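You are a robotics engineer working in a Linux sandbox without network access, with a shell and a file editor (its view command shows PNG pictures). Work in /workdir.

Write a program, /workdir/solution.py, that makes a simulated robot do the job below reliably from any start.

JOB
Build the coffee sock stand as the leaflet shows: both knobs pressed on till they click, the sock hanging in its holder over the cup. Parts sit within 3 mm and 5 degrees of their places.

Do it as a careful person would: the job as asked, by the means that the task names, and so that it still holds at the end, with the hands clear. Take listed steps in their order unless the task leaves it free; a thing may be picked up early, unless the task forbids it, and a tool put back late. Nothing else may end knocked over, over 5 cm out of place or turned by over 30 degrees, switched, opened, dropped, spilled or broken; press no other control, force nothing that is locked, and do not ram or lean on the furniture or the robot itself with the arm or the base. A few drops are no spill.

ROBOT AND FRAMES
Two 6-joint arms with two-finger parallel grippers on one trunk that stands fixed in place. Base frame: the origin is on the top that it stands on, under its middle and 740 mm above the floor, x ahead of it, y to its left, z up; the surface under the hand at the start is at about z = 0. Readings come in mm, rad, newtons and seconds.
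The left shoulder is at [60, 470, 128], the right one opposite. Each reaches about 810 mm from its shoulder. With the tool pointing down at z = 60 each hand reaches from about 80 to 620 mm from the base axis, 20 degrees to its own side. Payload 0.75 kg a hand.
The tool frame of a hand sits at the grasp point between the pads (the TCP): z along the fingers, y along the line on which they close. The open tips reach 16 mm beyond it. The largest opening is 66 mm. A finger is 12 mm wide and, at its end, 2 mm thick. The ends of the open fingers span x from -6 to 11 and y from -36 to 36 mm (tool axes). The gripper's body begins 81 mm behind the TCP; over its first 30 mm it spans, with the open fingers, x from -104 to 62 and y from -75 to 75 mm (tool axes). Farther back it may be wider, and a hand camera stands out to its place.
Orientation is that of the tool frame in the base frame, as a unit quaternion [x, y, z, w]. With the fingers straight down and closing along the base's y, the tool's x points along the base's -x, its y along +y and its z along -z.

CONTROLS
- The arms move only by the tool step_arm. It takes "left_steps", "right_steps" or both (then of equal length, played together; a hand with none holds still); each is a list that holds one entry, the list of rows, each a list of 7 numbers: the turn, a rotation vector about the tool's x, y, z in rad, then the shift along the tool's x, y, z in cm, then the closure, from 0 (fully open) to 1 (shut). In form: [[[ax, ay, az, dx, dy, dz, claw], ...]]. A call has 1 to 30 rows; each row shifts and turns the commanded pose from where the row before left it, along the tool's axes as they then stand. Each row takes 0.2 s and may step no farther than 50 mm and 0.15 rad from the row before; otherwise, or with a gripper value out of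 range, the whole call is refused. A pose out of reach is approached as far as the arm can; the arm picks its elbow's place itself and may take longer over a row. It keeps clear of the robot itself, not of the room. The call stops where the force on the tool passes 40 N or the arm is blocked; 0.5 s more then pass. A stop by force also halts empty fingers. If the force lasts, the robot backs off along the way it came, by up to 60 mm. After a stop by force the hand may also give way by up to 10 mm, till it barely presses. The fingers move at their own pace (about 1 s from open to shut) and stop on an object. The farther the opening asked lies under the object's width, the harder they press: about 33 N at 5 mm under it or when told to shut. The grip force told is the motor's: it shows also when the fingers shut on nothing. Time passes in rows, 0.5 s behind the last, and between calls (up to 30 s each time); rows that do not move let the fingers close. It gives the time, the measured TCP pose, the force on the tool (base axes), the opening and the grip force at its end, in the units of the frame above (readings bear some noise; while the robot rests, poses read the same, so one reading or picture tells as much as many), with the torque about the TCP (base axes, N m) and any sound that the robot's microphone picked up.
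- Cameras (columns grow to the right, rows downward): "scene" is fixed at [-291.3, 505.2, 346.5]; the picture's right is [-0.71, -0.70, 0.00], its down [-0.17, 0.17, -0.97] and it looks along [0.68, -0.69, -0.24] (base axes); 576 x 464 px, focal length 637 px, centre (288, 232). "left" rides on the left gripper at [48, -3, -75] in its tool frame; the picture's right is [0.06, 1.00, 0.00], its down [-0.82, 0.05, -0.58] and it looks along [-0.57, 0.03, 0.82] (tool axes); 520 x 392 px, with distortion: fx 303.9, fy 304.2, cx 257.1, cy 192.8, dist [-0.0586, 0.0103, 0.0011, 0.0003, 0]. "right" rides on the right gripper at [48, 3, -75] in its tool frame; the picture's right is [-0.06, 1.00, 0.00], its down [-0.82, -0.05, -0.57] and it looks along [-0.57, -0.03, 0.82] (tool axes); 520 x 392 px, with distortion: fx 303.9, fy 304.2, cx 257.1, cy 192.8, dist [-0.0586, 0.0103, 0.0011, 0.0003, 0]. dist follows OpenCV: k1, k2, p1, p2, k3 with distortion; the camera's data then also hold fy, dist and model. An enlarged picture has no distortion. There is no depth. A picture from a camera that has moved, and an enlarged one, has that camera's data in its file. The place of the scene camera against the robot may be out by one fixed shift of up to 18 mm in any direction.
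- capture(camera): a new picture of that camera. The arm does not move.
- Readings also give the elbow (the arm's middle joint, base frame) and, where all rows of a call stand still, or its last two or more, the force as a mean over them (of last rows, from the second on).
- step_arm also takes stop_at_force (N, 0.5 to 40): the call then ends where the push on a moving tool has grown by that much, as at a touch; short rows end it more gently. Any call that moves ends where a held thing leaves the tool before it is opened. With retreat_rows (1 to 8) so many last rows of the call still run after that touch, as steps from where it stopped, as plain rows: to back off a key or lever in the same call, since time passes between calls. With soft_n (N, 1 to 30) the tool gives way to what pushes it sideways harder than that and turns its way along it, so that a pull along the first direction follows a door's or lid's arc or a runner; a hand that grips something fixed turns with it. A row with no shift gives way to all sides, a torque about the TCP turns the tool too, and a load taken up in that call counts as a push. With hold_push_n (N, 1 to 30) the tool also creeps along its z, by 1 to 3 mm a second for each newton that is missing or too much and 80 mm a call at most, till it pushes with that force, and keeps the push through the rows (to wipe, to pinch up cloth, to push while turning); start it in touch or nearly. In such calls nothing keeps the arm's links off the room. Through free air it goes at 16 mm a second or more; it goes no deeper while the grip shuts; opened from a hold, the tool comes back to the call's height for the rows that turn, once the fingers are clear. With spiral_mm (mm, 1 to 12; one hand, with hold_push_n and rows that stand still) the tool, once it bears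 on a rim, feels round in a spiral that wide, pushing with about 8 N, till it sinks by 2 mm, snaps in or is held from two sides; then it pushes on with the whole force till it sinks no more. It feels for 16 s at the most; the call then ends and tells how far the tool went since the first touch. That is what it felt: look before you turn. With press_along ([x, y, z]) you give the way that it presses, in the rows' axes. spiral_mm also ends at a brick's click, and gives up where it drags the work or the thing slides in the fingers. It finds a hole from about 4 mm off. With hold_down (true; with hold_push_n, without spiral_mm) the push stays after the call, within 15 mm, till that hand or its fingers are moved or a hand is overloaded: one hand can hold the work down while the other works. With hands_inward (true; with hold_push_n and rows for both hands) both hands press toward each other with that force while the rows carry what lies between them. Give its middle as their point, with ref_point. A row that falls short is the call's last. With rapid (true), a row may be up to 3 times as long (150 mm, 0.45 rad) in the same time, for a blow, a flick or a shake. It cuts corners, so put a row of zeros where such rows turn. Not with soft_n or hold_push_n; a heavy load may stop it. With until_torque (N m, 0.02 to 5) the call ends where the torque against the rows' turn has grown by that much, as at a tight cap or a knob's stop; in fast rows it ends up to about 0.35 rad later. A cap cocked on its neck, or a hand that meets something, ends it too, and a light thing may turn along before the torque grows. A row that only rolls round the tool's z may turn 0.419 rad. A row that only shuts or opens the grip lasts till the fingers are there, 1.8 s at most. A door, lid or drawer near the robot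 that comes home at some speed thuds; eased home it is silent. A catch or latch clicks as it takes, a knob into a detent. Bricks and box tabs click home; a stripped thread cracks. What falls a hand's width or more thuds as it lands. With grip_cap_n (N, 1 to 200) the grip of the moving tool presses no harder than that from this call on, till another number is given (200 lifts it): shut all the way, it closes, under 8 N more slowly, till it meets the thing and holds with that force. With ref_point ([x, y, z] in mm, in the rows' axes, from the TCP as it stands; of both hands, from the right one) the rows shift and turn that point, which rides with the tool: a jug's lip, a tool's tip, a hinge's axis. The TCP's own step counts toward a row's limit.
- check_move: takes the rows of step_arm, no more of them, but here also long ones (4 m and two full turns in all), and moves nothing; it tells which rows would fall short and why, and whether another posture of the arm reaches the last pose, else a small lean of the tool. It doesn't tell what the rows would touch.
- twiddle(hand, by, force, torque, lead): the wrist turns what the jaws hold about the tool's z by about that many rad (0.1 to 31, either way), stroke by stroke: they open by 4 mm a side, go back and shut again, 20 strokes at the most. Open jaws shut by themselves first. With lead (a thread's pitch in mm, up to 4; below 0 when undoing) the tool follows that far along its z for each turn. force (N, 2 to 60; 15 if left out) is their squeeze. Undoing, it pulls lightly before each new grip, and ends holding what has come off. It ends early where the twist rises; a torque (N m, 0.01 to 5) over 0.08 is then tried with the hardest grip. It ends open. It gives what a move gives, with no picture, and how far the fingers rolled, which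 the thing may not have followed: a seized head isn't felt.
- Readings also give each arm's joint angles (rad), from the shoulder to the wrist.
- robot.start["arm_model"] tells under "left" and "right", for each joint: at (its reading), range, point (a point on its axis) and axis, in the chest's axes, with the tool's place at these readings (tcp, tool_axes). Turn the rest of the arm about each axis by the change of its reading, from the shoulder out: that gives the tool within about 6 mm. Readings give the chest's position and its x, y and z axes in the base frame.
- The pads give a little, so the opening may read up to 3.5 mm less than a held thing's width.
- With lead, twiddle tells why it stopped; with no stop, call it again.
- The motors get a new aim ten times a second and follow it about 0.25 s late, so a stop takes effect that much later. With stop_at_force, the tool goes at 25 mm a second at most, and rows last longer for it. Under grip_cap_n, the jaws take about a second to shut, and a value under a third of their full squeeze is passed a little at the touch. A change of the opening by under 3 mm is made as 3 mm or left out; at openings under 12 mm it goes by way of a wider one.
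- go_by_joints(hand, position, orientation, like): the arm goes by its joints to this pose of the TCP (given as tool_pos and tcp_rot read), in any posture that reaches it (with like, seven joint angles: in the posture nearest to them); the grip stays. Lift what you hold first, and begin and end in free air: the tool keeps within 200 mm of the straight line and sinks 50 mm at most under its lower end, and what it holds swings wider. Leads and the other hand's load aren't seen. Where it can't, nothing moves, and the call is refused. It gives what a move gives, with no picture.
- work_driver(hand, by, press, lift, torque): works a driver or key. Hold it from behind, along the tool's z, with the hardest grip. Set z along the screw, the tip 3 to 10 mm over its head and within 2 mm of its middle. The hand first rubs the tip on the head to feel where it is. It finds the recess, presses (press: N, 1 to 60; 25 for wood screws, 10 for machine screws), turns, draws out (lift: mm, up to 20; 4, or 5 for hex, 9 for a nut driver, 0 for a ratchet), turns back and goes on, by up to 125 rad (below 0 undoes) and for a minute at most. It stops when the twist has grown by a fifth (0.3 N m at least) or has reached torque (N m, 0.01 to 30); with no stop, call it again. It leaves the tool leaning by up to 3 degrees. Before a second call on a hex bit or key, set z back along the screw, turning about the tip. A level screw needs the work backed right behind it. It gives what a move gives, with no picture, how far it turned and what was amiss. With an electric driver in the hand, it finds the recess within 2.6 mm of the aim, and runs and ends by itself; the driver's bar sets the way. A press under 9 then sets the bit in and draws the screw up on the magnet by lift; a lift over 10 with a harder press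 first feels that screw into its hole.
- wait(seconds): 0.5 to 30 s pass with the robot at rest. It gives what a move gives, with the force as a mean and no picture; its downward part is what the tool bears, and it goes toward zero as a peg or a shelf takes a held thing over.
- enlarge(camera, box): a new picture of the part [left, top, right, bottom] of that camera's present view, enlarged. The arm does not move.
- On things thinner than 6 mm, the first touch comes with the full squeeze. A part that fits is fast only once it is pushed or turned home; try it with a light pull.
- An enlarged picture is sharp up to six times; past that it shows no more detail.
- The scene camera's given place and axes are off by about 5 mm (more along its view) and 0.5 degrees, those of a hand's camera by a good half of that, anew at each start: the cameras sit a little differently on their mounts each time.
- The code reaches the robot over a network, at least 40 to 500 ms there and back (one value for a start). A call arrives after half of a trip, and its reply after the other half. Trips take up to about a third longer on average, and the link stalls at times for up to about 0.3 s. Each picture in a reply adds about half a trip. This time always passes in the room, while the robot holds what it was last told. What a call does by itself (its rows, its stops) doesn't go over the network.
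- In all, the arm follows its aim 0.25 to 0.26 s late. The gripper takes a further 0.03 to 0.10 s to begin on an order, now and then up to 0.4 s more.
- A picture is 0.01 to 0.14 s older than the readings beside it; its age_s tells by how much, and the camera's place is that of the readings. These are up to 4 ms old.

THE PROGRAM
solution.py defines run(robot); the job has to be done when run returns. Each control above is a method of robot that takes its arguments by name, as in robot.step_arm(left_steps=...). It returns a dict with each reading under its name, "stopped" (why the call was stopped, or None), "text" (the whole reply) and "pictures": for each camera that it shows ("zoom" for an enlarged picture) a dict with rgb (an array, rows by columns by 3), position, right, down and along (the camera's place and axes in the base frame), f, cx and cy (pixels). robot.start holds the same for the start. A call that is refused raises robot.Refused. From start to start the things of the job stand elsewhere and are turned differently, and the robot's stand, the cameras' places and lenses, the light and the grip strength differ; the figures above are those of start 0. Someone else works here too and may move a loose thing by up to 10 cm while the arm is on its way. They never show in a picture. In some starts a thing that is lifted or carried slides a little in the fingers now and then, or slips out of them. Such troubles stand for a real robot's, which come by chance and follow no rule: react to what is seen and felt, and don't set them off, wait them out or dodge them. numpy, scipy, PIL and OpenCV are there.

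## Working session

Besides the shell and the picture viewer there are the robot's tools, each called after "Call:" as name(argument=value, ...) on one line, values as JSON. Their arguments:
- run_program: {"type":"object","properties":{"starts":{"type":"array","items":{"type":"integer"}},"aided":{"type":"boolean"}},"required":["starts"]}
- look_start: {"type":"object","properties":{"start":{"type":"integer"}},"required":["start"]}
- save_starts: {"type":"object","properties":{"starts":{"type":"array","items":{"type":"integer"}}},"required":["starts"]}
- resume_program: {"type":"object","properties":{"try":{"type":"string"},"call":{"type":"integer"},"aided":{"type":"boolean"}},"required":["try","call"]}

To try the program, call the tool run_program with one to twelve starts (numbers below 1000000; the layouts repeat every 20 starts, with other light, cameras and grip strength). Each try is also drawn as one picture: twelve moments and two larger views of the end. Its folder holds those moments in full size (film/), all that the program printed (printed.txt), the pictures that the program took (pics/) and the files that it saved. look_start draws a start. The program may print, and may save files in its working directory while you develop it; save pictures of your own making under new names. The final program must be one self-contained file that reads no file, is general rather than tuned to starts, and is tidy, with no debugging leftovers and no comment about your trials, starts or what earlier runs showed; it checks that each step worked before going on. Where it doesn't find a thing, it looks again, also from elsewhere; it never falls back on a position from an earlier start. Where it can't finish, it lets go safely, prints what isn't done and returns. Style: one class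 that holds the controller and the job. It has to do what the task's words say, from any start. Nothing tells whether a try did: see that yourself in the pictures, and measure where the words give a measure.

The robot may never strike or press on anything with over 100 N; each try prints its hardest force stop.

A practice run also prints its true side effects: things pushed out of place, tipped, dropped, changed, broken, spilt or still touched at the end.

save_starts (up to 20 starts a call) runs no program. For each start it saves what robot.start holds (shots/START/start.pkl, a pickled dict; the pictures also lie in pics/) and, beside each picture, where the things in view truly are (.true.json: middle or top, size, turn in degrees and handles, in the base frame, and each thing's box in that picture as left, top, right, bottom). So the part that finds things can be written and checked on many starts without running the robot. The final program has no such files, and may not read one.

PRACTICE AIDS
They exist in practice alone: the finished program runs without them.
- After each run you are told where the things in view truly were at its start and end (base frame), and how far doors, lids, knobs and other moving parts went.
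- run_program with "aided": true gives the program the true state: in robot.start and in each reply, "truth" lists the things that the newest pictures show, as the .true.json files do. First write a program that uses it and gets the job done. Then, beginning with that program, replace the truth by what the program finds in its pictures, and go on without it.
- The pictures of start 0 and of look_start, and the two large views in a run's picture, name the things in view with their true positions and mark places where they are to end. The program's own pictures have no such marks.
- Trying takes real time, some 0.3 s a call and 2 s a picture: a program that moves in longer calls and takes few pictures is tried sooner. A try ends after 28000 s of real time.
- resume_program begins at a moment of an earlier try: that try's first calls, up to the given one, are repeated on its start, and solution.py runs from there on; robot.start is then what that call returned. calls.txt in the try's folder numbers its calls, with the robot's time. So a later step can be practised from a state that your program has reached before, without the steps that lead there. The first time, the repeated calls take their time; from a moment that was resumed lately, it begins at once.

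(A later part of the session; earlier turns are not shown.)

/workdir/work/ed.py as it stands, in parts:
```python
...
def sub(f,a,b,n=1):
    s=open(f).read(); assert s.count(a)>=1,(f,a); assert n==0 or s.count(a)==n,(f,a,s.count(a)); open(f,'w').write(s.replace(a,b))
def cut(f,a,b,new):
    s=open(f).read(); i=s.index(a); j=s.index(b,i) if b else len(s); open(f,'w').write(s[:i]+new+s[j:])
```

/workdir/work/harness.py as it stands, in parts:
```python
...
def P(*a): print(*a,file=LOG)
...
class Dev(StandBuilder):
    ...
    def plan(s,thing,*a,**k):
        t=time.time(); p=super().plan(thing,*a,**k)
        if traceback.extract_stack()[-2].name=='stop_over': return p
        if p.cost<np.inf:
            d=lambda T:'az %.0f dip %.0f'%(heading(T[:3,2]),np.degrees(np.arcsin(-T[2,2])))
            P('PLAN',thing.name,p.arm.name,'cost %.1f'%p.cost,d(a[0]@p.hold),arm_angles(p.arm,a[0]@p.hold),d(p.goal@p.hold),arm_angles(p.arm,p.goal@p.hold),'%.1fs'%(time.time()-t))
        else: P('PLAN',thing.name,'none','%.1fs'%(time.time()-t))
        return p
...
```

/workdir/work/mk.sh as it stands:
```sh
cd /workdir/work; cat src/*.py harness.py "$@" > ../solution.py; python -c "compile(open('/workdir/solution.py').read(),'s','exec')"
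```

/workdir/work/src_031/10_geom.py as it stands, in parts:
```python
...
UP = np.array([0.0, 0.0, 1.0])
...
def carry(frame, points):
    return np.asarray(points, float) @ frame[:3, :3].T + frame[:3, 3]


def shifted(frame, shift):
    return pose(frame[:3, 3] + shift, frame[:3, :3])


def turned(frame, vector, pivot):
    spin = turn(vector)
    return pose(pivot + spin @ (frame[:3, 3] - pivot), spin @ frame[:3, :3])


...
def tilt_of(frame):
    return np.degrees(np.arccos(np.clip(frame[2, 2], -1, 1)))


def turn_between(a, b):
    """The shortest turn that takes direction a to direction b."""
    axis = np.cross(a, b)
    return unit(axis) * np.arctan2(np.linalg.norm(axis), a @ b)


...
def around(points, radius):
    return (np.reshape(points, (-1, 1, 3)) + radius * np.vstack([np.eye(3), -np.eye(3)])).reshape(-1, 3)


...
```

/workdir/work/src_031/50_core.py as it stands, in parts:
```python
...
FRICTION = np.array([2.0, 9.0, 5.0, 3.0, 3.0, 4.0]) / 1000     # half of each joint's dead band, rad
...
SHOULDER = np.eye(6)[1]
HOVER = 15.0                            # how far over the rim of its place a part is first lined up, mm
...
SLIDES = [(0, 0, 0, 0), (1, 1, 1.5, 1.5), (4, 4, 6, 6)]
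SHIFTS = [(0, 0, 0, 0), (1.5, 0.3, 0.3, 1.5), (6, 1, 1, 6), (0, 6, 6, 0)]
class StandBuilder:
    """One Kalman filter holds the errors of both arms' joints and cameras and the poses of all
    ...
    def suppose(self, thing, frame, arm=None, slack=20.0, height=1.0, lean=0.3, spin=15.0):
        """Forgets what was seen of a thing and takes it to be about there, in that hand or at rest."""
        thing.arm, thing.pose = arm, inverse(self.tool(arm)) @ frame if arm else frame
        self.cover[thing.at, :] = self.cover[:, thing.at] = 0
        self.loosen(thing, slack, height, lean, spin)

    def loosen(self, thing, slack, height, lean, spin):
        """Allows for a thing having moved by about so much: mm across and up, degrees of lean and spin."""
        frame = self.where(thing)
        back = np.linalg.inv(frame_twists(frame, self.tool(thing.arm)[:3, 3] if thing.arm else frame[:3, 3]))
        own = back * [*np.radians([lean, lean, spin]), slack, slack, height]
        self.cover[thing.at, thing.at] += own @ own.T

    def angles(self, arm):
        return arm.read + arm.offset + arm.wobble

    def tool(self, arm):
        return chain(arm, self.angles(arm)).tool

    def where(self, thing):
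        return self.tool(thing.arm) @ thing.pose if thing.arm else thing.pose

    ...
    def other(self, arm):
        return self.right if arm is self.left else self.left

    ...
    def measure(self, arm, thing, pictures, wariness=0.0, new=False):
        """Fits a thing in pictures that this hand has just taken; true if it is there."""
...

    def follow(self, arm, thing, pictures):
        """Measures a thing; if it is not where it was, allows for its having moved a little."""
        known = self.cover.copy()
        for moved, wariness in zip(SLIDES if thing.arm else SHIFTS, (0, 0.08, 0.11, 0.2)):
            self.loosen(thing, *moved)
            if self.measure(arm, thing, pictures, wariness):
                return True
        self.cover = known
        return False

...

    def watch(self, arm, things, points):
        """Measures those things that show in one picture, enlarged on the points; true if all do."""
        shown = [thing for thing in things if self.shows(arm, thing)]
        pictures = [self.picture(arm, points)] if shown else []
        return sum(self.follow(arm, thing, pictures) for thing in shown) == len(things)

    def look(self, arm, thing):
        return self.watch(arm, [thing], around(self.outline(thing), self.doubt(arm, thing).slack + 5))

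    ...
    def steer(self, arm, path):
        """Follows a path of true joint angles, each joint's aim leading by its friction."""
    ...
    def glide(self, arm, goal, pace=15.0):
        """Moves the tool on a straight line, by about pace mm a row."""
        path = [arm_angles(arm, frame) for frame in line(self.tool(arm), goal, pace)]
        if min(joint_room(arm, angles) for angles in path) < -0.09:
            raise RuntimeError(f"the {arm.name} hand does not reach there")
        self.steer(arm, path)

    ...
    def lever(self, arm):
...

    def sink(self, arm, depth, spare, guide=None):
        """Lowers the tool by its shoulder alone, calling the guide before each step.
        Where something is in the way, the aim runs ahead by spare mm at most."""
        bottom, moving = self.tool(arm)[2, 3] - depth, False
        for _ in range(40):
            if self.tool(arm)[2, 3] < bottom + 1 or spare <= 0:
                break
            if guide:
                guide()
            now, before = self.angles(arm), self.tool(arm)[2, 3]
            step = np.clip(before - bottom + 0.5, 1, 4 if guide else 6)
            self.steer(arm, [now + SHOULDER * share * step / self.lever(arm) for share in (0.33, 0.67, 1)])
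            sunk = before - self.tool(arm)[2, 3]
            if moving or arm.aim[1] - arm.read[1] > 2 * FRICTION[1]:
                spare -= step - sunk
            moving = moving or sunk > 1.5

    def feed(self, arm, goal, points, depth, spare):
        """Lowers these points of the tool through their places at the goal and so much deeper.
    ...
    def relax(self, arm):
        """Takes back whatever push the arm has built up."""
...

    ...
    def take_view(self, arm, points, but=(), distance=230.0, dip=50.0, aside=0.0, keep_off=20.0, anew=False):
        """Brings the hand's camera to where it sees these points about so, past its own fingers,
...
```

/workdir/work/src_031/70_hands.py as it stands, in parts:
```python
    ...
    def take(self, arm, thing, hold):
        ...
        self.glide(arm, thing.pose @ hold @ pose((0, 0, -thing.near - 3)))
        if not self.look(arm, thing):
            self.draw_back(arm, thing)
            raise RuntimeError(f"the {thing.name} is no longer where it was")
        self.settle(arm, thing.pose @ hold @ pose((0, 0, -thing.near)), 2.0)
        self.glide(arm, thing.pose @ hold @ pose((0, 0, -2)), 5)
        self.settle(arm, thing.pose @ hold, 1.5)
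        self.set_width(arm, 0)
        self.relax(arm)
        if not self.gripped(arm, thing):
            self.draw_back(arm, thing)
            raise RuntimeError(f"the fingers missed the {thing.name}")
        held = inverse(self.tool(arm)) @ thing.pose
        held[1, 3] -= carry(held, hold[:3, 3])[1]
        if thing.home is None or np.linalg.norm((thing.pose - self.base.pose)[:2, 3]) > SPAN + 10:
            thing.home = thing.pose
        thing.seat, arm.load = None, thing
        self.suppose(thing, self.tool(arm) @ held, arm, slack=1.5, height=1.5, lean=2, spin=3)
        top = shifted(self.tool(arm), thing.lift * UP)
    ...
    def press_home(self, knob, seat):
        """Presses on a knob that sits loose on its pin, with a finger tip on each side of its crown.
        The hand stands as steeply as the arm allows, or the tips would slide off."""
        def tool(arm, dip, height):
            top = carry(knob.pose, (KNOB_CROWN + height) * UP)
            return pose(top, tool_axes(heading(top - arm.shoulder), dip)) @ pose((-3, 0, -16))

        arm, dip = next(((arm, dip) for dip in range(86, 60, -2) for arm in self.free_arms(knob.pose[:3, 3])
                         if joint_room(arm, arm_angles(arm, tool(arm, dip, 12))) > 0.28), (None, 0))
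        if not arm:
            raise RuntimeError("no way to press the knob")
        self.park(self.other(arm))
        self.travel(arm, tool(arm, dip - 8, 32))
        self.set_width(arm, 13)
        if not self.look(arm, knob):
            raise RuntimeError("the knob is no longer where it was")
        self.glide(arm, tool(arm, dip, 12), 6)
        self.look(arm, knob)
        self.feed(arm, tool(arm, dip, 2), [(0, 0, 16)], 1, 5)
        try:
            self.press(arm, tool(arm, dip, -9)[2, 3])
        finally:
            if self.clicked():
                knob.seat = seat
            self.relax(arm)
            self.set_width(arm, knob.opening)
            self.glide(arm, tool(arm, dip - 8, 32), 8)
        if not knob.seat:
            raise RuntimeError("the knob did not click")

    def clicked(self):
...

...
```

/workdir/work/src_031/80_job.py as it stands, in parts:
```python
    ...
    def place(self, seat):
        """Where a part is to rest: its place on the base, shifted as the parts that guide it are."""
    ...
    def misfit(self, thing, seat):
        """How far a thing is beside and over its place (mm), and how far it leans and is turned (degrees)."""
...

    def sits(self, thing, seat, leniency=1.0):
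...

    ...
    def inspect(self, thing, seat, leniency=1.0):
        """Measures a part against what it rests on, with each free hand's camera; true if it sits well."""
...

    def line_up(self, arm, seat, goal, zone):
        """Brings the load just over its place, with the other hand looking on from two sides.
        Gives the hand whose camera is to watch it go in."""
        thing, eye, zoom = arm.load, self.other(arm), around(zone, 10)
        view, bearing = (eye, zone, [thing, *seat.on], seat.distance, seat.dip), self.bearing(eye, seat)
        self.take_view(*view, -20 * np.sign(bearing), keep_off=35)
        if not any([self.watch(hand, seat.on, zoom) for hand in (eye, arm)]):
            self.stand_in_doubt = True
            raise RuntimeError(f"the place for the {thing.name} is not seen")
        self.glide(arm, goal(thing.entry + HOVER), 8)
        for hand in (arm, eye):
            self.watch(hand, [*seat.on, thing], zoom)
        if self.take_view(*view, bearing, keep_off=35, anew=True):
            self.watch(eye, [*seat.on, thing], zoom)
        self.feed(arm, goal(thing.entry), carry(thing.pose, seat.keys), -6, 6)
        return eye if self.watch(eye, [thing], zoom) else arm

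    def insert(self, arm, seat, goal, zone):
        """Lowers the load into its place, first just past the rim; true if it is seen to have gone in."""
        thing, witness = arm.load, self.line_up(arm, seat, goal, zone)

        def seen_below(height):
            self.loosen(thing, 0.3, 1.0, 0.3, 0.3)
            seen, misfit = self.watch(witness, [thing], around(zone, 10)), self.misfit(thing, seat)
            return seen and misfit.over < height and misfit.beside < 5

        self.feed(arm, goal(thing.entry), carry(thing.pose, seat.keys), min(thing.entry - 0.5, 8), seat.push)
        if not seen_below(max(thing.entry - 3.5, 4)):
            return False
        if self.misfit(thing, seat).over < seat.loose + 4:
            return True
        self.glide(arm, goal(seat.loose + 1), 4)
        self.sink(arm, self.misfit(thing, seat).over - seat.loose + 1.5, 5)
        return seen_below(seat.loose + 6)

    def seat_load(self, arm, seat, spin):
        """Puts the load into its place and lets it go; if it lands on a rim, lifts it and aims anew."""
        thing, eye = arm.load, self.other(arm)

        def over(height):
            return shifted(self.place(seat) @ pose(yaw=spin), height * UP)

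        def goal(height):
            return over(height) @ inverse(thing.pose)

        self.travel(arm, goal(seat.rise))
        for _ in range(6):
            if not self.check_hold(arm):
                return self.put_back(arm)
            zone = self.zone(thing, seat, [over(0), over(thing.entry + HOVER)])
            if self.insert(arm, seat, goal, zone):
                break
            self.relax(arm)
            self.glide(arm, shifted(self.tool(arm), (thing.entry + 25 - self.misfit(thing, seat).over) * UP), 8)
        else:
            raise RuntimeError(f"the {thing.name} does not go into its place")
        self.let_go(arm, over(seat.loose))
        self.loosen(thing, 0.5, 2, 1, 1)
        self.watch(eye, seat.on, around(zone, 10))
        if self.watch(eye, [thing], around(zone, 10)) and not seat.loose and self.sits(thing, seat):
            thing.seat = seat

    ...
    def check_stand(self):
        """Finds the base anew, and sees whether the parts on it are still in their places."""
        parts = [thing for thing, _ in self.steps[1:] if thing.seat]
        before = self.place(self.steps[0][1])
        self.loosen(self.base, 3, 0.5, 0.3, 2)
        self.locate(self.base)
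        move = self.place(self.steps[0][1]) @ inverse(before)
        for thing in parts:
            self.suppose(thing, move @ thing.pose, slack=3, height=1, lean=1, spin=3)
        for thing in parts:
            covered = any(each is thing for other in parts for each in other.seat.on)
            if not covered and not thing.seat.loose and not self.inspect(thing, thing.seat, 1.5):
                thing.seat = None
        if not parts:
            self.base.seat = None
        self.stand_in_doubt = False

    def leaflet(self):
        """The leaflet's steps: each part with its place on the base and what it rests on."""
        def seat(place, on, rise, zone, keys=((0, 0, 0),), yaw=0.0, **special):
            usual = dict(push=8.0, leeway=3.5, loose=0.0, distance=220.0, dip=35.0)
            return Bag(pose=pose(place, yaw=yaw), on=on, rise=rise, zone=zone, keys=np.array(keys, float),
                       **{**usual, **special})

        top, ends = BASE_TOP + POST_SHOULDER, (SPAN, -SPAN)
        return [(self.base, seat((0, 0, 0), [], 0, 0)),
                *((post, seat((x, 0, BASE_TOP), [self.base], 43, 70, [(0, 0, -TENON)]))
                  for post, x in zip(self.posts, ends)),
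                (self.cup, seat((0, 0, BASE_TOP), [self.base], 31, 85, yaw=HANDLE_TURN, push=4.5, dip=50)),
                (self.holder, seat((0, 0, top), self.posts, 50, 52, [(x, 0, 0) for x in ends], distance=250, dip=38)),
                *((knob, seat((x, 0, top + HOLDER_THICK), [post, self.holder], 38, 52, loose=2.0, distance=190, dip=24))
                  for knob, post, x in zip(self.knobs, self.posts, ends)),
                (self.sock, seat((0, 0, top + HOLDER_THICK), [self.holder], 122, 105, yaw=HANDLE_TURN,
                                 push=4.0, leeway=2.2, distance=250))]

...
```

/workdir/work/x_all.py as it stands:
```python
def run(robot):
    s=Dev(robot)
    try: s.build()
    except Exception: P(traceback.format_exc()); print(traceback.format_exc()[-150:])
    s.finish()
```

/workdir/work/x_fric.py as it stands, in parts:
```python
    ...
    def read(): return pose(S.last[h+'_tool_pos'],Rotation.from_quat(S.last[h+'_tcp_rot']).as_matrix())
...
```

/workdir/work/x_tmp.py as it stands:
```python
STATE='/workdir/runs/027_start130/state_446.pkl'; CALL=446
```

```bash
cd /workdir/work; python - <<'E'
from ed import *
sub(C,'''            now, before = self.angles(arm), self.tool(arm)[2, 3]
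            step = np.clip(before - bottom + 0.5, 1, 4 if guide else 6)
            self.steer(arm, [now + SHOULDER * share * step / self.lever(arm) for share in (0.33, 0.67, 1)])
            sunk = before - self.tool(arm)[2, 3]
            if moving or arm.aim[1] - arm.read[1] > 2 * FRICTION[1]:
                spare -= step - sunk
            moving = moving or sunk > 1.5
''','''            now, before, lever = self.angles(arm), self.tool(arm)[2, 3], self.lever(arm)
            step = np.clip(before - bottom + 0.5, 1, 4 if guide else 6)
            self.steer(arm, [now + SHOULDER * share * step / lever for share in (0.33, 0.67, 1)])
            if moving or arm.aim[1] - arm.read[1] > 2 * FRICTION[1]:
                spare -= step - (before - self.tool(arm)[2, 3])
            moving = moving or (self.angles(arm) - now) @ SHOULDER * lever > 1.5
''')
sub(C,'''    def follow(self, arm, thing, pictures):''','''    def follow(self, arm, thing, pictures, wariness=0.0):''')
sub(C,'''        for moved, wariness in zip(SLIDES if thing.arm else SHIFTS, (0, 0.08, 0.11, 0.2)):
            self.loosen(thing, *moved)
            if self.measure(arm, thing, pictures, wariness):''','''        for moved, more in zip(SLIDES if thing.arm else SHIFTS, (0, 0.08, 0.11, 0.2)):
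            self.loosen(thing, *moved)
            if self.measure(arm, thing, pictures, max(wariness, more)):''')
sub(C,'''    def watch(self, arm, things, points):''','''    def watch(self, arm, things, points, wariness=0.0):''')
sub(C,'''self.follow(arm, thing, pictures) for thing in shown''','''self.follow(arm, thing, pictures, wariness) for thing in shown''')
cut(J,'    def line_up(','    def seat_load(','''    def line_up(self, arm, seat, goal, zone):
        """Brings the load just over its place, with the other hand looking on from two sides."""
        thing, eye, zoom = arm.load, self.other(arm), around(zone, 10)
        view, bearing = (eye, zone, [thing, *seat.on], seat.distance, seat.dip), self.bearing(eye, seat)
        self.take_view(*view, -20 * np.sign(bearing), keep_off=35)
        seen = any([self.watch(hand, seat.on, zoom) for hand in (eye, arm)])
        if not seen or not all(each is self.base or self.sits(each, each.seat, 2.5) for each in seat.on):
            self.stand_in_doubt = True
            raise RuntimeError(f"the place for the {thing.name} is not as it should be")
        self.glide(arm, goal(thing.entry + HOVER), 8)
        for hand in (arm, eye):
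            self.watch(hand, [*seat.on, thing], zoom)
        if self.take_view(*view, bearing, keep_off=35, anew=True):
            self.watch(eye, [*seat.on, thing], zoom)
        self.feed(arm, goal(thing.entry), carry(thing.pose, seat.keys), -6, 6)

    def insert(self, arm, seat, goal, zone):
        """Lowers the load into its place, first just past the rim; true if it is seen to have gone in.
        Where the other hand loses sight of it, its own hand has to see it all the more clearly."""
        thing, eye, zoom = arm.load, self.other(arm), around(zone, 10)
        self.line_up(arm, seat, goal, zone)
        wariness = 0.14 if self.watch(eye, [thing], zoom) else 0.0

        def seen_below(height):
            self.loosen(thing, 0.3, 1.0, 0.3, 0.3)
            seen = self.watch(eye, [thing], zoom) or self.watch(arm, [thing], zoom, wariness)
            return seen and self.misfit(thing, seat).over < height

        self.feed(arm, goal(thing.entry), carry(thing.pose, seat.keys), min(thing.entry - 0.5, 8), seat.push)
        if not seen_below(max(thing.entry - 3.5, 4)) or self.misfit(thing, seat).beside > 5.5:
            return False
        to_go = self.misfit(thing, seat).over - seat.loose
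        if to_go < 4:
            return True
        if to_go > 8:
            self.glide(arm, goal(seat.loose + 1), 4)
        self.sink(arm, self.misfit(thing, seat).over - seat.loose + 1.5, 5)
        return seen_below(seat.loose + 6)

    def lift_off(self, arm, seat):
        """Raises a load that has landed on a rim. It is straightened first, for cocked it would
        take the part beneath it along."""
        thing = arm.load
        self.relax(arm)
        for _ in range(3):
            frame = self.where(thing)
            if tilt_of(frame) < 3:
                break
            highest = max(carry(frame, seat.keys), key=lambda key: key[2])
            self.glide(arm, shifted(turned(self.tool(arm), turn_between(frame[:3, 2], UP), highest), 3 * UP), 4)
            self.look(arm, thing)
        self.glide(arm, shifted(self.tool(arm), (thing.entry + 25 - self.misfit(thing, seat).over) * UP), 8)

''')
sub(J,'''            self.relax(arm)
            self.glide(arm, shifted(self.tool(arm), (thing.entry + 25 - self.misfit(thing, seat).over) * UP), 8)
        else:''','''            self.lift_off(arm, seat)
        else:''')
sub(J,'''        for thing in parts:
            covered = any(each is thing for other in parts for each in other.seat.on)
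            if not covered and not thing.seat.loose and not self.inspect(thing, thing.seat, 1.5):
                thing.seat = None
''','''        covered = {id(each) for thing in parts for each in thing.seat.on}
        for thing in parts:
            if id(thing) not in covered and not thing.seat.loose and not self.inspect(thing, thing.seat, 1.3):
                thing.seat = None
''')
sub(J,"leeway=2.2","leeway=1.8")
sub(H,'''            if self.clicked():
                knob.seat = seat
''','''            if self.clicked():
                knob.seat = seat
                self.suppose(knob, self.place(seat), slack=1, spin=1)
''')
E
cat src/10_geom.py src/40_arm.py | head -250
```

```text
from itertools import combinations, islice
from types import SimpleNamespace as Bag

import cv2
import numpy as np
from scipy.linalg import block_diag
from scipy.spatial.transform import Rotation

# ---------------------------------------------------------------------------
# Poses: 4 x 4 matrices, in mm
# ---------------------------------------------------------------------------

UP = np.array([0.0, 0.0, 1.0])


def unit(v):
    return v / np.maximum(np.linalg.norm(v, axis=-1, keepdims=True), 1e-12)


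def turn(vector):
    return cv2.Rodrigues(np.asarray(vector, float))[0]


def turn_vector(matrix):
    return Rotation.from_matrix(matrix[:3, :3]).as_rotvec()


def pose(place=(0, 0, 0), axes=None, yaw=0.0):
    result = np.eye(4)
    result[:3, :3] = turn(UP * np.radians(yaw)) if axes is None else axes
    result[:3, 3] = place
    return result


def inverse(frame):
    return pose(-frame[:3, :3].T @ frame[:3, 3], frame[:3, :3].T)


def carry(frame, points):
    return np.asarray(points, float) @ frame[:3, :3].T + frame[:3, 3]


def shifted(frame, shift):
    return pose(frame[:3, 3] + shift, frame[:3, :3])


def turned(frame, vector, pivot):
    spin = turn(vector)
    return pose(pivot + spin @ (frame[:3, 3] - pivot), spin @ frame[:3, :3])


def wrap(degrees, period=360.0):
    return (degrees + period / 2) % period - period / 2


def heading(vector):
    return np.degrees(np.arctan2(vector[1], vector[0]))


def yaw_of(frame):
    return heading(frame[:3, 0])


def tilt_of(frame):
    return np.degrees(np.arccos(np.clip(frame[2, 2], -1, 1)))


def turn_between(a, b):
    """The shortest turn that takes direction a to direction b."""
    axis = np.cross(a, b)
    return unit(axis) * np.arctan2(np.linalg.norm(axis), a @ b)


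def upright(frame):
    return turned(frame, turn_between(frame[:3, 2], UP), frame[:3, 3])


def around(points, radius):
    return (np.reshape(points, (-1, 1, 3)) + radius * np.vstack([np.eye(3), -np.eye(3)])).reshape(-1, 3)


def direction(azimuth, dip=0.0):
    a, d = np.radians([azimuth, dip])
    return np.array([np.cos(a) * np.cos(d), np.sin(a) * np.cos(d), -np.sin(d)])


def tool_axes(azimuth, dip):
    """Fingers pointing along the azimuth and dipping so far, closing level."""
    y, z = direction(azimuth + 90), direction(azimuth, dip)
    return np.column_stack([np.cross(y, z), y, z])


# ---------------------------------------------------------------------------
# The arms. Angles: waist, shoulder, elbow, forearm roll, wrist pitch, hand roll
# ---------------------------------------------------------------------------

HANDS = ("left", "right")
JOINTS = [0, 1, 3, 4, 5, 6]     # the entries of the robot's joint lists that are in use
STAND_OFF = 60.0                # from where a hand goes straight for a thing, mm


def make_arm(start, hand):
    model = start["arm_model"][hand]
    chest = pose(start["chest position"], np.transpose(start["chest axes"]))
    points = carry(chest, np.array(model["point"])[JOINTS])
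    tool = chest @ pose(model["tcp"], np.transpose(model["tool_axes"]))
    arm = Bag(shoulder=points[1], upper=np.linalg.norm(points[2] - points[1]),
              fore=np.linalg.norm(points[4] - points[2]), hand=np.linalg.norm(tool[:3, 3] - points[4]))
    angles = arm_angles(arm, tool)
    sense = np.sign(np.sum(chain(arm, angles).axes * np.array(model["axis"])[JOINTS], 1))
    ends = angles + sense * (np.array(model["range"]).T - model["at"])[:, JOINTS]
    arm.low, arm.high = ends.min(0) + 0.1, ends.max(0) - 0.1
    arm.low[[2, 4]] = 0.2, 0.3      # neither the elbow nor the wrist is to straighten
    arm.name, arm.sense, arm.zero = hand, sense, angles - sense * np.array(model["at"])[JOINTS]
    return arm


def chain(arm, angles):
    """The tool's pose, and a point and the axis of each joint."""
    frame, place, points, axes = np.eye(3), arm.shoulder, [], []
    for angle, axis, length in zip(angles, (2, 1, 1, 0, 1, 0), (0, arm.upper, arm.fore, 0, arm.hand, 0)):
        points.append(place)
        axes.append(frame[:, axis])
        frame = frame @ turn(np.eye(3)[axis] * angle)
        place = place + length * frame[:, 0]
    return Bag(tool=pose(place, frame[:, ::-1] * [-1, 1, 1]), points=np.array(points), axes=np.array(axes))


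def arm_angles(arm, tool):
    """The angles that give this tool pose, elbow up; beyond reach the elbow is straight."""
    wrist = tool[:3, 3] - arm.hand * tool[:3, 2] - arm.shoulder
    waist = np.arctan2(wrist[1], wrist[0])
    bend = np.arccos(np.clip((wrist @ wrist - arm.upper ** 2 - arm.fore ** 2) / (2 * arm.upper * arm.fore), -1, 1))
    lift = (np.arctan2(wrist[2], np.hypot(wrist[0], wrist[1]))
            + np.arctan2(arm.fore * np.sin(bend), arm.upper + arm.fore * np.cos(bend)))
    rest = (turn(UP * waist) @ turn([0, bend - lift, 0])).T @ (tool[:3, 2::-1] * [1, 1, -1])
    return np.array([waist, -lift, bend, np.arctan2(rest[1, 0], -rest[2, 0]),
                     np.arccos(np.clip(rest[0, 0], -1, 1)), np.arctan2(rest[0, 1], rest[0, 2])])


def joint_room(arm, angles):
    """How far the joint that is nearest to its limit is from it; below 0 when out of reach."""
    return min(np.min(angles - arm.low), np.min(arm.high - angles))


def strain(arm, tool):
    """How awkward a tool pose is: joints near their limits, a stretched elbow, a twisted forearm."""
    angles = arm_angles(arm, tool)
    room = np.minimum(angles - arm.low, arm.high - angles)
    if room.min() < 0.03:
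        return np.inf
    return (3 * np.sum(np.maximum(1 - room / 0.3, 0) ** 2) + 4 * max(0.0, 1.2 - angles[2]) ** 2
            + 0.7 * angles[3] ** 2 + 0.05 * angles[5] ** 2)


def stops_at(tool, lift):
    """Where the tool halts when it takes or leaves a thing in this pose."""
    return [tool, shifted(tool, lift * UP), tool @ pose((0, 0, -STAND_OFF))]


def effort(arm, tool, lift):
    return sum(share * strain(arm, stop) for share, stop in zip((1, 0.2, 0.2), stops_at(tool, lift)))


def rows_through(poses, closure):
    """The rows of step_arm that lead from the first pose through the others."""
    steps = [inverse(a) @ b for a, b in zip(poses, poses[1:])]
    return [[*map(float, turn_vector(s)), *map(float, s[:3, 3] / 10), float(closure)] for s in steps]


def twists(axes, points, pivot):
    """Turn and shift at the pivot for a unit turn about each axis through its point."""
    return np.vstack([axes.T, np.cross(axes, pivot - points).T])


def frame_twists(frame, pivot):
    axes = frame[:3, :3]
    return np.hstack([twists(axes.T, frame[:3, 3], pivot), np.vstack([np.zeros((3, 3)), axes])])


def nudged(frame, change):
    return frame @ pose(change[3:], turn(change[:3]))


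LINK_RADII = np.repeat([50.0, 42.0, 38.0], [6, 12, 3])


def link_middles(joints):
    shoulder, elbow, wrist = joints.points[[1, 2, 4]]
    return np.vstack([np.linspace(shoulder, elbow, 6), np.linspace(elbow, wrist, 12),
                      np.linspace(wrist, wrist + 50 * joints.tool[:3, 2], 3)])


def links(joints):
    shoulder, elbow, wrist = joints.points[[1, 2, 4]]
    return [rod(shoulder, elbow, 45, GREY), rod(elbow, wrist + 25 * unit(wrist - elbow), 35, GREY),
            rod(wrist - 25 * joints.tool[:3, 2], wrist + 55 * joints.tool[:3, 2], 32, GREY)]


def shares(length, eased):
    """The shares of a way after each of its rows."""
    even = np.linspace(0, 1, 1 + max(1, int(np.ceil(length))))[1:]
    return (1 - np.cos(np.pi * even)) / 2 if eased else even


def line(start, goal, pace):
    shift, spin = goal[:3, 3] - start[:3, 3], turn_vector(goal @ inverse(start))
    length = max(np.linalg.norm(shift), 300 * np.linalg.norm(spin)) / pace
    return [pose(start[:3, 3] + s * shift, turn(s * spin) @ start[:3, :3]) for s in shares(length, True)]


def sweep(arm, stops, pace, eased=False):
    """Joint angles along straight lines between the stops, about pace mm apart at the tool."""
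    path = []
    for a, b in zip(stops, stops[1:]):
        tools = [chain(arm, angles).tool for angles in np.linspace(a, b, 6)]
        steps = [inverse(p) @ q for p, q in zip(tools, tools[1:])]
        longest = max(max(np.linalg.norm(s[:3, 3]), 310 * np.linalg.norm(turn_vector(s))) for s in steps)
        path += [a + s * (b - a) for s in shares(5 * longest / pace, eased)]
    return path


def ways(arm, start, end):
    """Ways between two postures, the short ones first: straight, raised, drawn in, and at random."""
    yield [start, end]
    detours = []
    for rise in (30, 60, 100, 160):
        for back in (0, 50, 120):
            stops = []
            for angles in (start, (start + end) / 2, end):
                tool = chain(arm, angles).tool
                shift = rise * UP - back * direction(np.degrees(angles[0]))
                stops.append(arm_angles(arm, shifted(tool, shift)))
            detours += [[stops[1]], [stops[0]], [stops[2]], [stops[0], stops[2]]]
    random = np.random.default_rng(0)
    detours += [[start + random.random() * (end - start) + random.normal(0, [0.25, 0.3, 0.3, 0.2, 0.3, 0.4])]
                for _ in range(60)]
    for stops in detours:
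        if min(joint_room(arm, angles) for angles in stops) > 0:
            yield [start, *stops, end]
```

```bash
cd /workdir/work; cat res.sh x_res.py; cat fake.py | head -150
```

```text
# usage: res.sh RUN CALL
cd /workdir/work
echo "STATE='/workdir/runs/$1/state_$2.pkl'; CALL=$2" > x_tmp.py
sh mk.sh x_tmp.py ${3:-x_res.py}
def run(robot):
    s=Dev.__new__(Dev); s.kept=[]; s.sent=[]; s.robot=Spy(robot)
    vars(s).update(pickle.load(open(STATE,'rb')))
    s.robot.n=CALL; s.heard=''
    for t in s.things:
        rest=getattr(t,'rest',None); vars(t).update(vars(KINDS[t.name])); t.skin=skin(t.shape); t.tries=0
    s.steps=s.leaflet()
    for t,seat in s.steps:
        if t.seat: t.seat=seat
    s.note(robot.start); s.survey=Bag; s.stand_back=id
    del_survey=Dev.save
    def save(tag,n):
        d={k:v for k,v in vars(s).items() if k not in('robot','kept','sent','fit','reply','views','survey','save','stand_back')}
        pickle.dump(d,open('state_%s.pkl'%tag,'wb')); P('=== SAVED',n,'call',s.robot.n)
    s.save=save
    try: s.build()
    except Exception: P(traceback.format_exc()); print(traceback.format_exc()[-400:])
    s.finish()
"""offline stand-in: python fake.py LAYOUT [event ...]  (runs /workdir/solution.py in /tmp/fk<LAYOUT>)"""
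import os,sys,pickle,json,glob,numpy as np,cv2
n=int(sys.argv[1]); EV=sys.argv[2:]
os.makedirs(f'/tmp/fk{n}',exist_ok=True); os.chdir(f'/tmp/fk{n}'); os.system('rm -f *')
G={'__name__':'sol'}; exec(compile(open('/workdir/solution.py').read(),'/workdir/solution.py','exec'),G)
from types import SimpleNamespace as Bag
g=Bag(**G)
exec(open('/workdir/work/dev.py').read().split('def truth_poses')[1].join(['def truth_poses','']),dict(G,json=json),L:={})
def truth():
    th={}
    for cam in ['scene','left','right']:
        for t in json.load(open(f'/workdir/shots/{n%20}/pics/000_{cam}.true.json'))['things']: th[(t['name'],tuple(t.get('centre',[0])))]=t
    return list(th.values())
def col(p):
    r,b,lo,hi=g.TINTS[p][:4]; m=(lo+hi)/2; gg=m-(r+b)/3
    return np.exp([gg+r,gg,gg+b])-12
COL=np.array([col(p) for p in range(17)]); COL[0]=(95,62,38); COL[g.GREY]=(38,33,30); COL[g.LINING]=(70,60,50)
class Robot:
    class Refused(Exception): pass
    def __init__(s):
        s.start=pickle.load(open(f'/workdir/shots/{n%20}/start.pkl','rb')); s.start['truth']=truth(); T=L['truth_poses'](s.start['truth'])
        s.rng=np.random.default_rng(n); s.t=0; s.calls=0; s.heard=None
        mk=lambda name,f: Bag(name=name,kind=g.KINDS[name],shape=g.KINDS[name].shape,pose=f,arm=None)
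        s.things=[mk('base',T['base']),*[mk('post',p) for p in T['posts']],*[mk('knob',p) for p in T['knobs']],mk('cup',T['cup']),mk('holder',T['holder']),mk('sock',T['sock'])]
        s.fixed=[(g.POST_BOARD+g.SOCKETS,T['pboard']),(g.SOCK_BOARD+g.RAILS+g.CAN,T['sboard'])]
        s.arms={h:g.make_arm(s.start,h) for h in g.HANDS}
        for h,a in s.arms.items():
            a.read=a.zero+a.sense*np.array(s.start[h+'_joint angles'])[g.JOINTS]; a.off=s.rng.normal(0,0.7*g.OFFSET); a.width=66.; a.cmd=g.chain(a,a.read).tool; a.lens=s.start['pictures'][h]; a.load=None
            a.mount=g.inverse(g.pose(s.start[h+'_tool_pos'],g.Rotation.from_quat(s.start[h+'_tcp_rot']).as_matrix()))@g.camera_pose(a.lens); a.side=np.zeros(6)
        s.start['pictures']={h:{**a.lens,'rgb':s.render(a,a.lens)['rgb']} for h,a in s.arms.items()}
    def tool(s,a): return g.chain(a,a.read+a.off).tool
    def render(s,a,lens):
        v=g.camera_view(lens,s.tool(a)@a.mount); W,H=v.size; px=np.stack(np.meshgrid(np.arange(W),np.arange(H)),-1).astype(float)
        rays=g.rays_at(v,px).reshape(H,W,3); D=np.full((H,W),np.inf); Pn=np.zeros((H,W),int)
        for shape,f in s.fixed+[(t.shape,t.pose) for t in s.things]+[(g.fingers(b.width)+(g.PALM if b is not a else []),s.tool(b)) for b in s.arms.values()]:
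            for part in shape:
                if not hasattr(part,'sk'): part.sk=g.skin([part],8)
                q=g.project(v,g.carry(f,part.sk)); lo=np.clip(q.min(0)-8,0,v.size).astype(int); hi=np.clip(q.max(0)+8,0,v.size).astype(int)
                if (hi<=lo).any(): continue
                sl=(slice(lo[1],hi[1]),slice(lo[0],hi[0])); d,p=g.cast([([part],f)],v.eye,rays[sl].reshape(-1,3)); d=d.reshape(D[sl].shape); m=d<D[sl]
                D[sl][m]=d[m]; Pn[sl][m]=p.reshape(m.shape)[m]
        return {**lens,'rgb':(cv2.GaussianBlur(COL[Pn],(0,0),0.7)+s.rng.normal(0,1.5,(H,W,3))).clip(0,255).astype('uint8')}
    def reply(s,stopped=None,**k):
        s.calls+=1; r=dict(time_s=s.t,stopped=stopped,text='',**k)
        if s.heard: r['heard'],s.heard=s.heard,None
        for h,a in s.arms.items():
            q=np.zeros(7); q[g.JOINTS]=(a.read-a.zero)*a.sense
            r.update({h+'_joint angles':q,h+'_gripper_width':a.width,h+'_contact_force':[0,0,0],h+'_wrist_torque':[0,0,0],h+'_gripper_force':0})
        return r
    def check_move(s,**k): return s.reply()
    def capture(s,camera): a=s.arms[camera]; return s.reply(pictures={camera:s.render(a,a.lens)})
    def enlarge(s,camera,box):
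        a=s.arms[camera]; k=520/(box[2]-box[0]); l=a.lens
        return s.reply(pictures={'zoom':s.render(a,dict(rgb=l['rgb'],f=l['f']*k,cx=(l['cx']-box[0])*k,cy=(l['cy']-box[1])*k))})
    def event(s,a):
        for e in list(EV):
            kind,name,*arg=e.split(':')
            for t in [t for t in s.things if t.name==name]:
                if kind=='move' and not a.load and np.linalg.norm((s.tool(a)-t.pose)[:3,3])<float(arg[2]):
                    t.pose=g.shifted(t.pose,(float(arg[0]),float(arg[1]),0)); EV.remove(e); print('EVENT',e,s.calls); return
                if kind in('drop','slide') and a.load is t and t.pose[2,3]>t.z0+float(arg[0]):
                    EV.remove(e); print('EVENT',e,s.calls)
                    if kind=='slide': t.held=g.pose((0,0,4))@g.pose(axes=g.turn([0,np.radians(float(arg[1])),0]))@t.held; return
                    r=t.kind.rests[int(arg[1])]; p=t.pose[:3,3]*[1,1,0]; on=min(g.distances(sh[:1],f,p[None]+[0,0,5])[0] for sh,f in s.fixed)<0
                    t.pose=g.pose(p+[0,0,10*on],yaw=s.rng.uniform(0,360))@r.pose; a.load=None; a.width=0; return 'the held thing left the tool'
    def step_arm(s,**k):
        (h,rows),=[(key[:-6],v[0]) for key,v in k.items() if key.endswith('_steps')]; a=s.arms[h]; assert len(rows)<=30
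        for r in rows:
            assert np.linalg.norm(r[:3])<=0.15 and np.linalg.norm(r[3:6])<=5,r
            a.cmd=a.cmd@g.pose(np.array(r[3:6])*10,g.turn(r[:3])); aim=g.arm_angles(a,a.cmd); old=a.read; a.read=np.clip(a.read,aim-g.FRICTION,aim+g.FRICTION); s.t+=0.2; free=a.read
            want=66*(1-r[6]); T=s.tool(a)
            if a.load and want>a.width:
                t,a.load=a.load,None; t.pose=g.upright(t.pose) if g.tilt_of(t.pose)<20 else t.pose
                if t.name=='base': t.pose[2,3]=0
            if not a.load and want<1 and a.width>1:
                for t in s.things:
                    d=[np.linalg.norm(g.carry(t.pose@hh.pose,(2.5,0,10))-g.carry(T,(2.5,0,10))) for hh in t.kind.grasps]
                    if min(d)<7: a.load=t; t.held=g.inverse(T)@t.pose; t.z0=t.pose[2,3]; a.width=t.kind.width-0.5; break
            if not a.load:
                a.width=want
                for t in s.things:
                    tip=g.carry(g.inverse(t.pose),g.carry(T,(0,0,16)))
                    if t.name=='knob' and want<15 and np.hypot(*tip[:2])<6 and 0<tip[2]<25:
                        if t.pose[2,3]>218 and np.abs(aim-old).max()>0.03: t.pose[2,3]=217; s.heard='snap'
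                        a.read=old
            else:
                t=a.load; new=T@t.held; b=s.things[0].pose; loc=g.carry(g.inverse(b),new[:3,3]); over=abs(loc[0])<100 and abs(loc[1])<30
                floor={'post':30,'cup':30,'holder':205,'knob':220.5,'sock':217}.get(t.name,-9) if over else -9
                if new[2,3]<floor and new[2,3]<t.pose[2,3]:
                    a.read=old
                else: t.pose=new
            if (why:=s.event(a)): a.cmd=g.chain(a,a.read).tool; return s.reply(why)
        return s.reply()
R=Robot(); G['run'](R); b=R.things[0].pose
print('calls',R.calls,'time',round(R.t),'base',b[:3,3].round(),round(g.yaw_of(b)))
for t in R.things[1:]: o=g.inverse(b)@t.pose; print(' ',t.name,o[:3,3].round(1),round(g.yaw_of(o)),round(g.tilt_of(o),1),end=';')
```

```bash
cd /workdir/work; sed -i "s/np.degrees(np.arcsin(-T\[2,2\]))/np.degrees(np.arcsin(np.clip(-T[2,2],-1,1)))/" harness.py; sh mk.sh x_all.py; OMP_NUM_THREADS=1 python fake.py 9 2>&1 | tail -5
cat > x_e2.py <<'E'
# experiment: mis-aim one end of the holder in the first rounds
_insert=StandBuilder.insert
ROUND=[0]
def insert(self,arm,seat,goal,zone):
    k=ROUND[0]; ROUND[0]+=1
    if k<5:
        end=(1,-1,1,-1,1)[k]; ang=(1.8,1.8,-1.8,-1.8,2.2)[k]
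        pivot=carry(self.place(seat),(end*75,0,0)); P('ROUND',k)
        g=lambda h: turned(goal(h),np.radians(ang)*UP,pivot)
        r=_insert(self,arm,seat,g,zone); P('RESULT',r); return False
    return _insert(self,arm,seat,goal,zone)
StandBuilder.insert=insert
_install=StandBuilder.install
def install(self,thing,seat):
    if thing.name=='knob': raise KeyError('end')
    _install(self,thing,seat)
StandBuilder.install=install
E
cat x_e2.py x_res.py > x_tmp2.py; sh res.sh 031_start129 348 x_tmp2.py
```

```text
The stand is built.
calls 482 time 435 base [234. -72.   0.] -161
  post [75.1  0.1 31. ] 15 0.0;  post [-74.4   0.1  31. ] 1 0.0;  knob [-74.6   1.7 217. ] 26 0.0;  knob [ 75.7   1.6 217. ] 90 0.0;  cup [-0.  -0.9 30.2] 115 0.0;  holder [  0.3   0.1 207. ] 180 0.0;  sock [ -0.   -0.6 218.7] 116 0.0;
```

Call:
resume_program(try="031_start129", call=348, aided=true)

```text
start 129: the program ran to its end; ended at 740 s after 202 calls; force stops 0; side effects: none; picture: runs/032_start129/film.png
truly, at the start (base frame, mm): sock stand base middle [315.0, -45.0, 18.0], turned 137.0 degrees; turned post middle [400.0, 245.0, 121.0], turned -90.0 degrees; turned post middle [400.0, 170.0, 121.0], turned -90.0 degrees; sock holder middle [306.0, -313.0, 26.0], turned -80.0 degrees; coffee sock middle [417.0, -281.0, 71.0], turned -80.0 degrees; little enamel cup middle [295.0, 146.0, 39.0], turned -90.0 degrees; post knob middle [354.0, 144.0, 24.0], turned -4.0 degrees; post knob middle [305.0, 250.0, 24.0], turned 105.0 degrees; post board middle [340.0, 190.0, 15.0], turned -90.0 degrees; sock board middle [360.0, -303.0, 55.0], turned -80.0 degrees; sock stand leaflet middle [645.0, -43.0, 133.0], turned -81.0 degrees
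truly, at the end (base frame, mm): sock stand base middle [235.0, -73.0, 18.0], turned -163.0 degrees; turned post middle [164.0, -95.0, 121.0], turned -150.0 degrees; turned post middle [307.0, -51.0, 121.0], turned -164.0 degrees; sock holder middle [236.0, -73.0, 211.0], turned 17.0 degrees; coffee sock middle [417.0, -281.0, 71.0], turned -80.0 degrees; little enamel cup middle [248.0, -86.0, 59.0], turned -46.0 degrees; post knob middle [354.0, 144.0, 24.0], turned -4.0 degrees; post knob middle [305.0, 250.0, 24.0], turned 105.0 degrees; sock board middle [360.0, -303.0, 55.0], turned -80.0 degrees; post board middle [340.0, 190.0, 15.0], turned -90.0 degrees
t
    return super().attempt(wrapped,*a)
           ~~~~~~~~~~~~~~~^^^^^^^^^^^^
  File "solution.py", line 1836, in attempt
    step(*details)
    ~~~~^^^^^^^^^^
  File "solution.py", line 1968, in wrapped
    try: step(*a)
         ~~~~^^^^
  File "solution.py", line 1998, in install
    if thing.name=='knob': raise KeyError('end')
                           ^^^^^^^^^^^^^^^^^^^^^
KeyError: 'end'

Not done: sock, knob, knob not in place.
```

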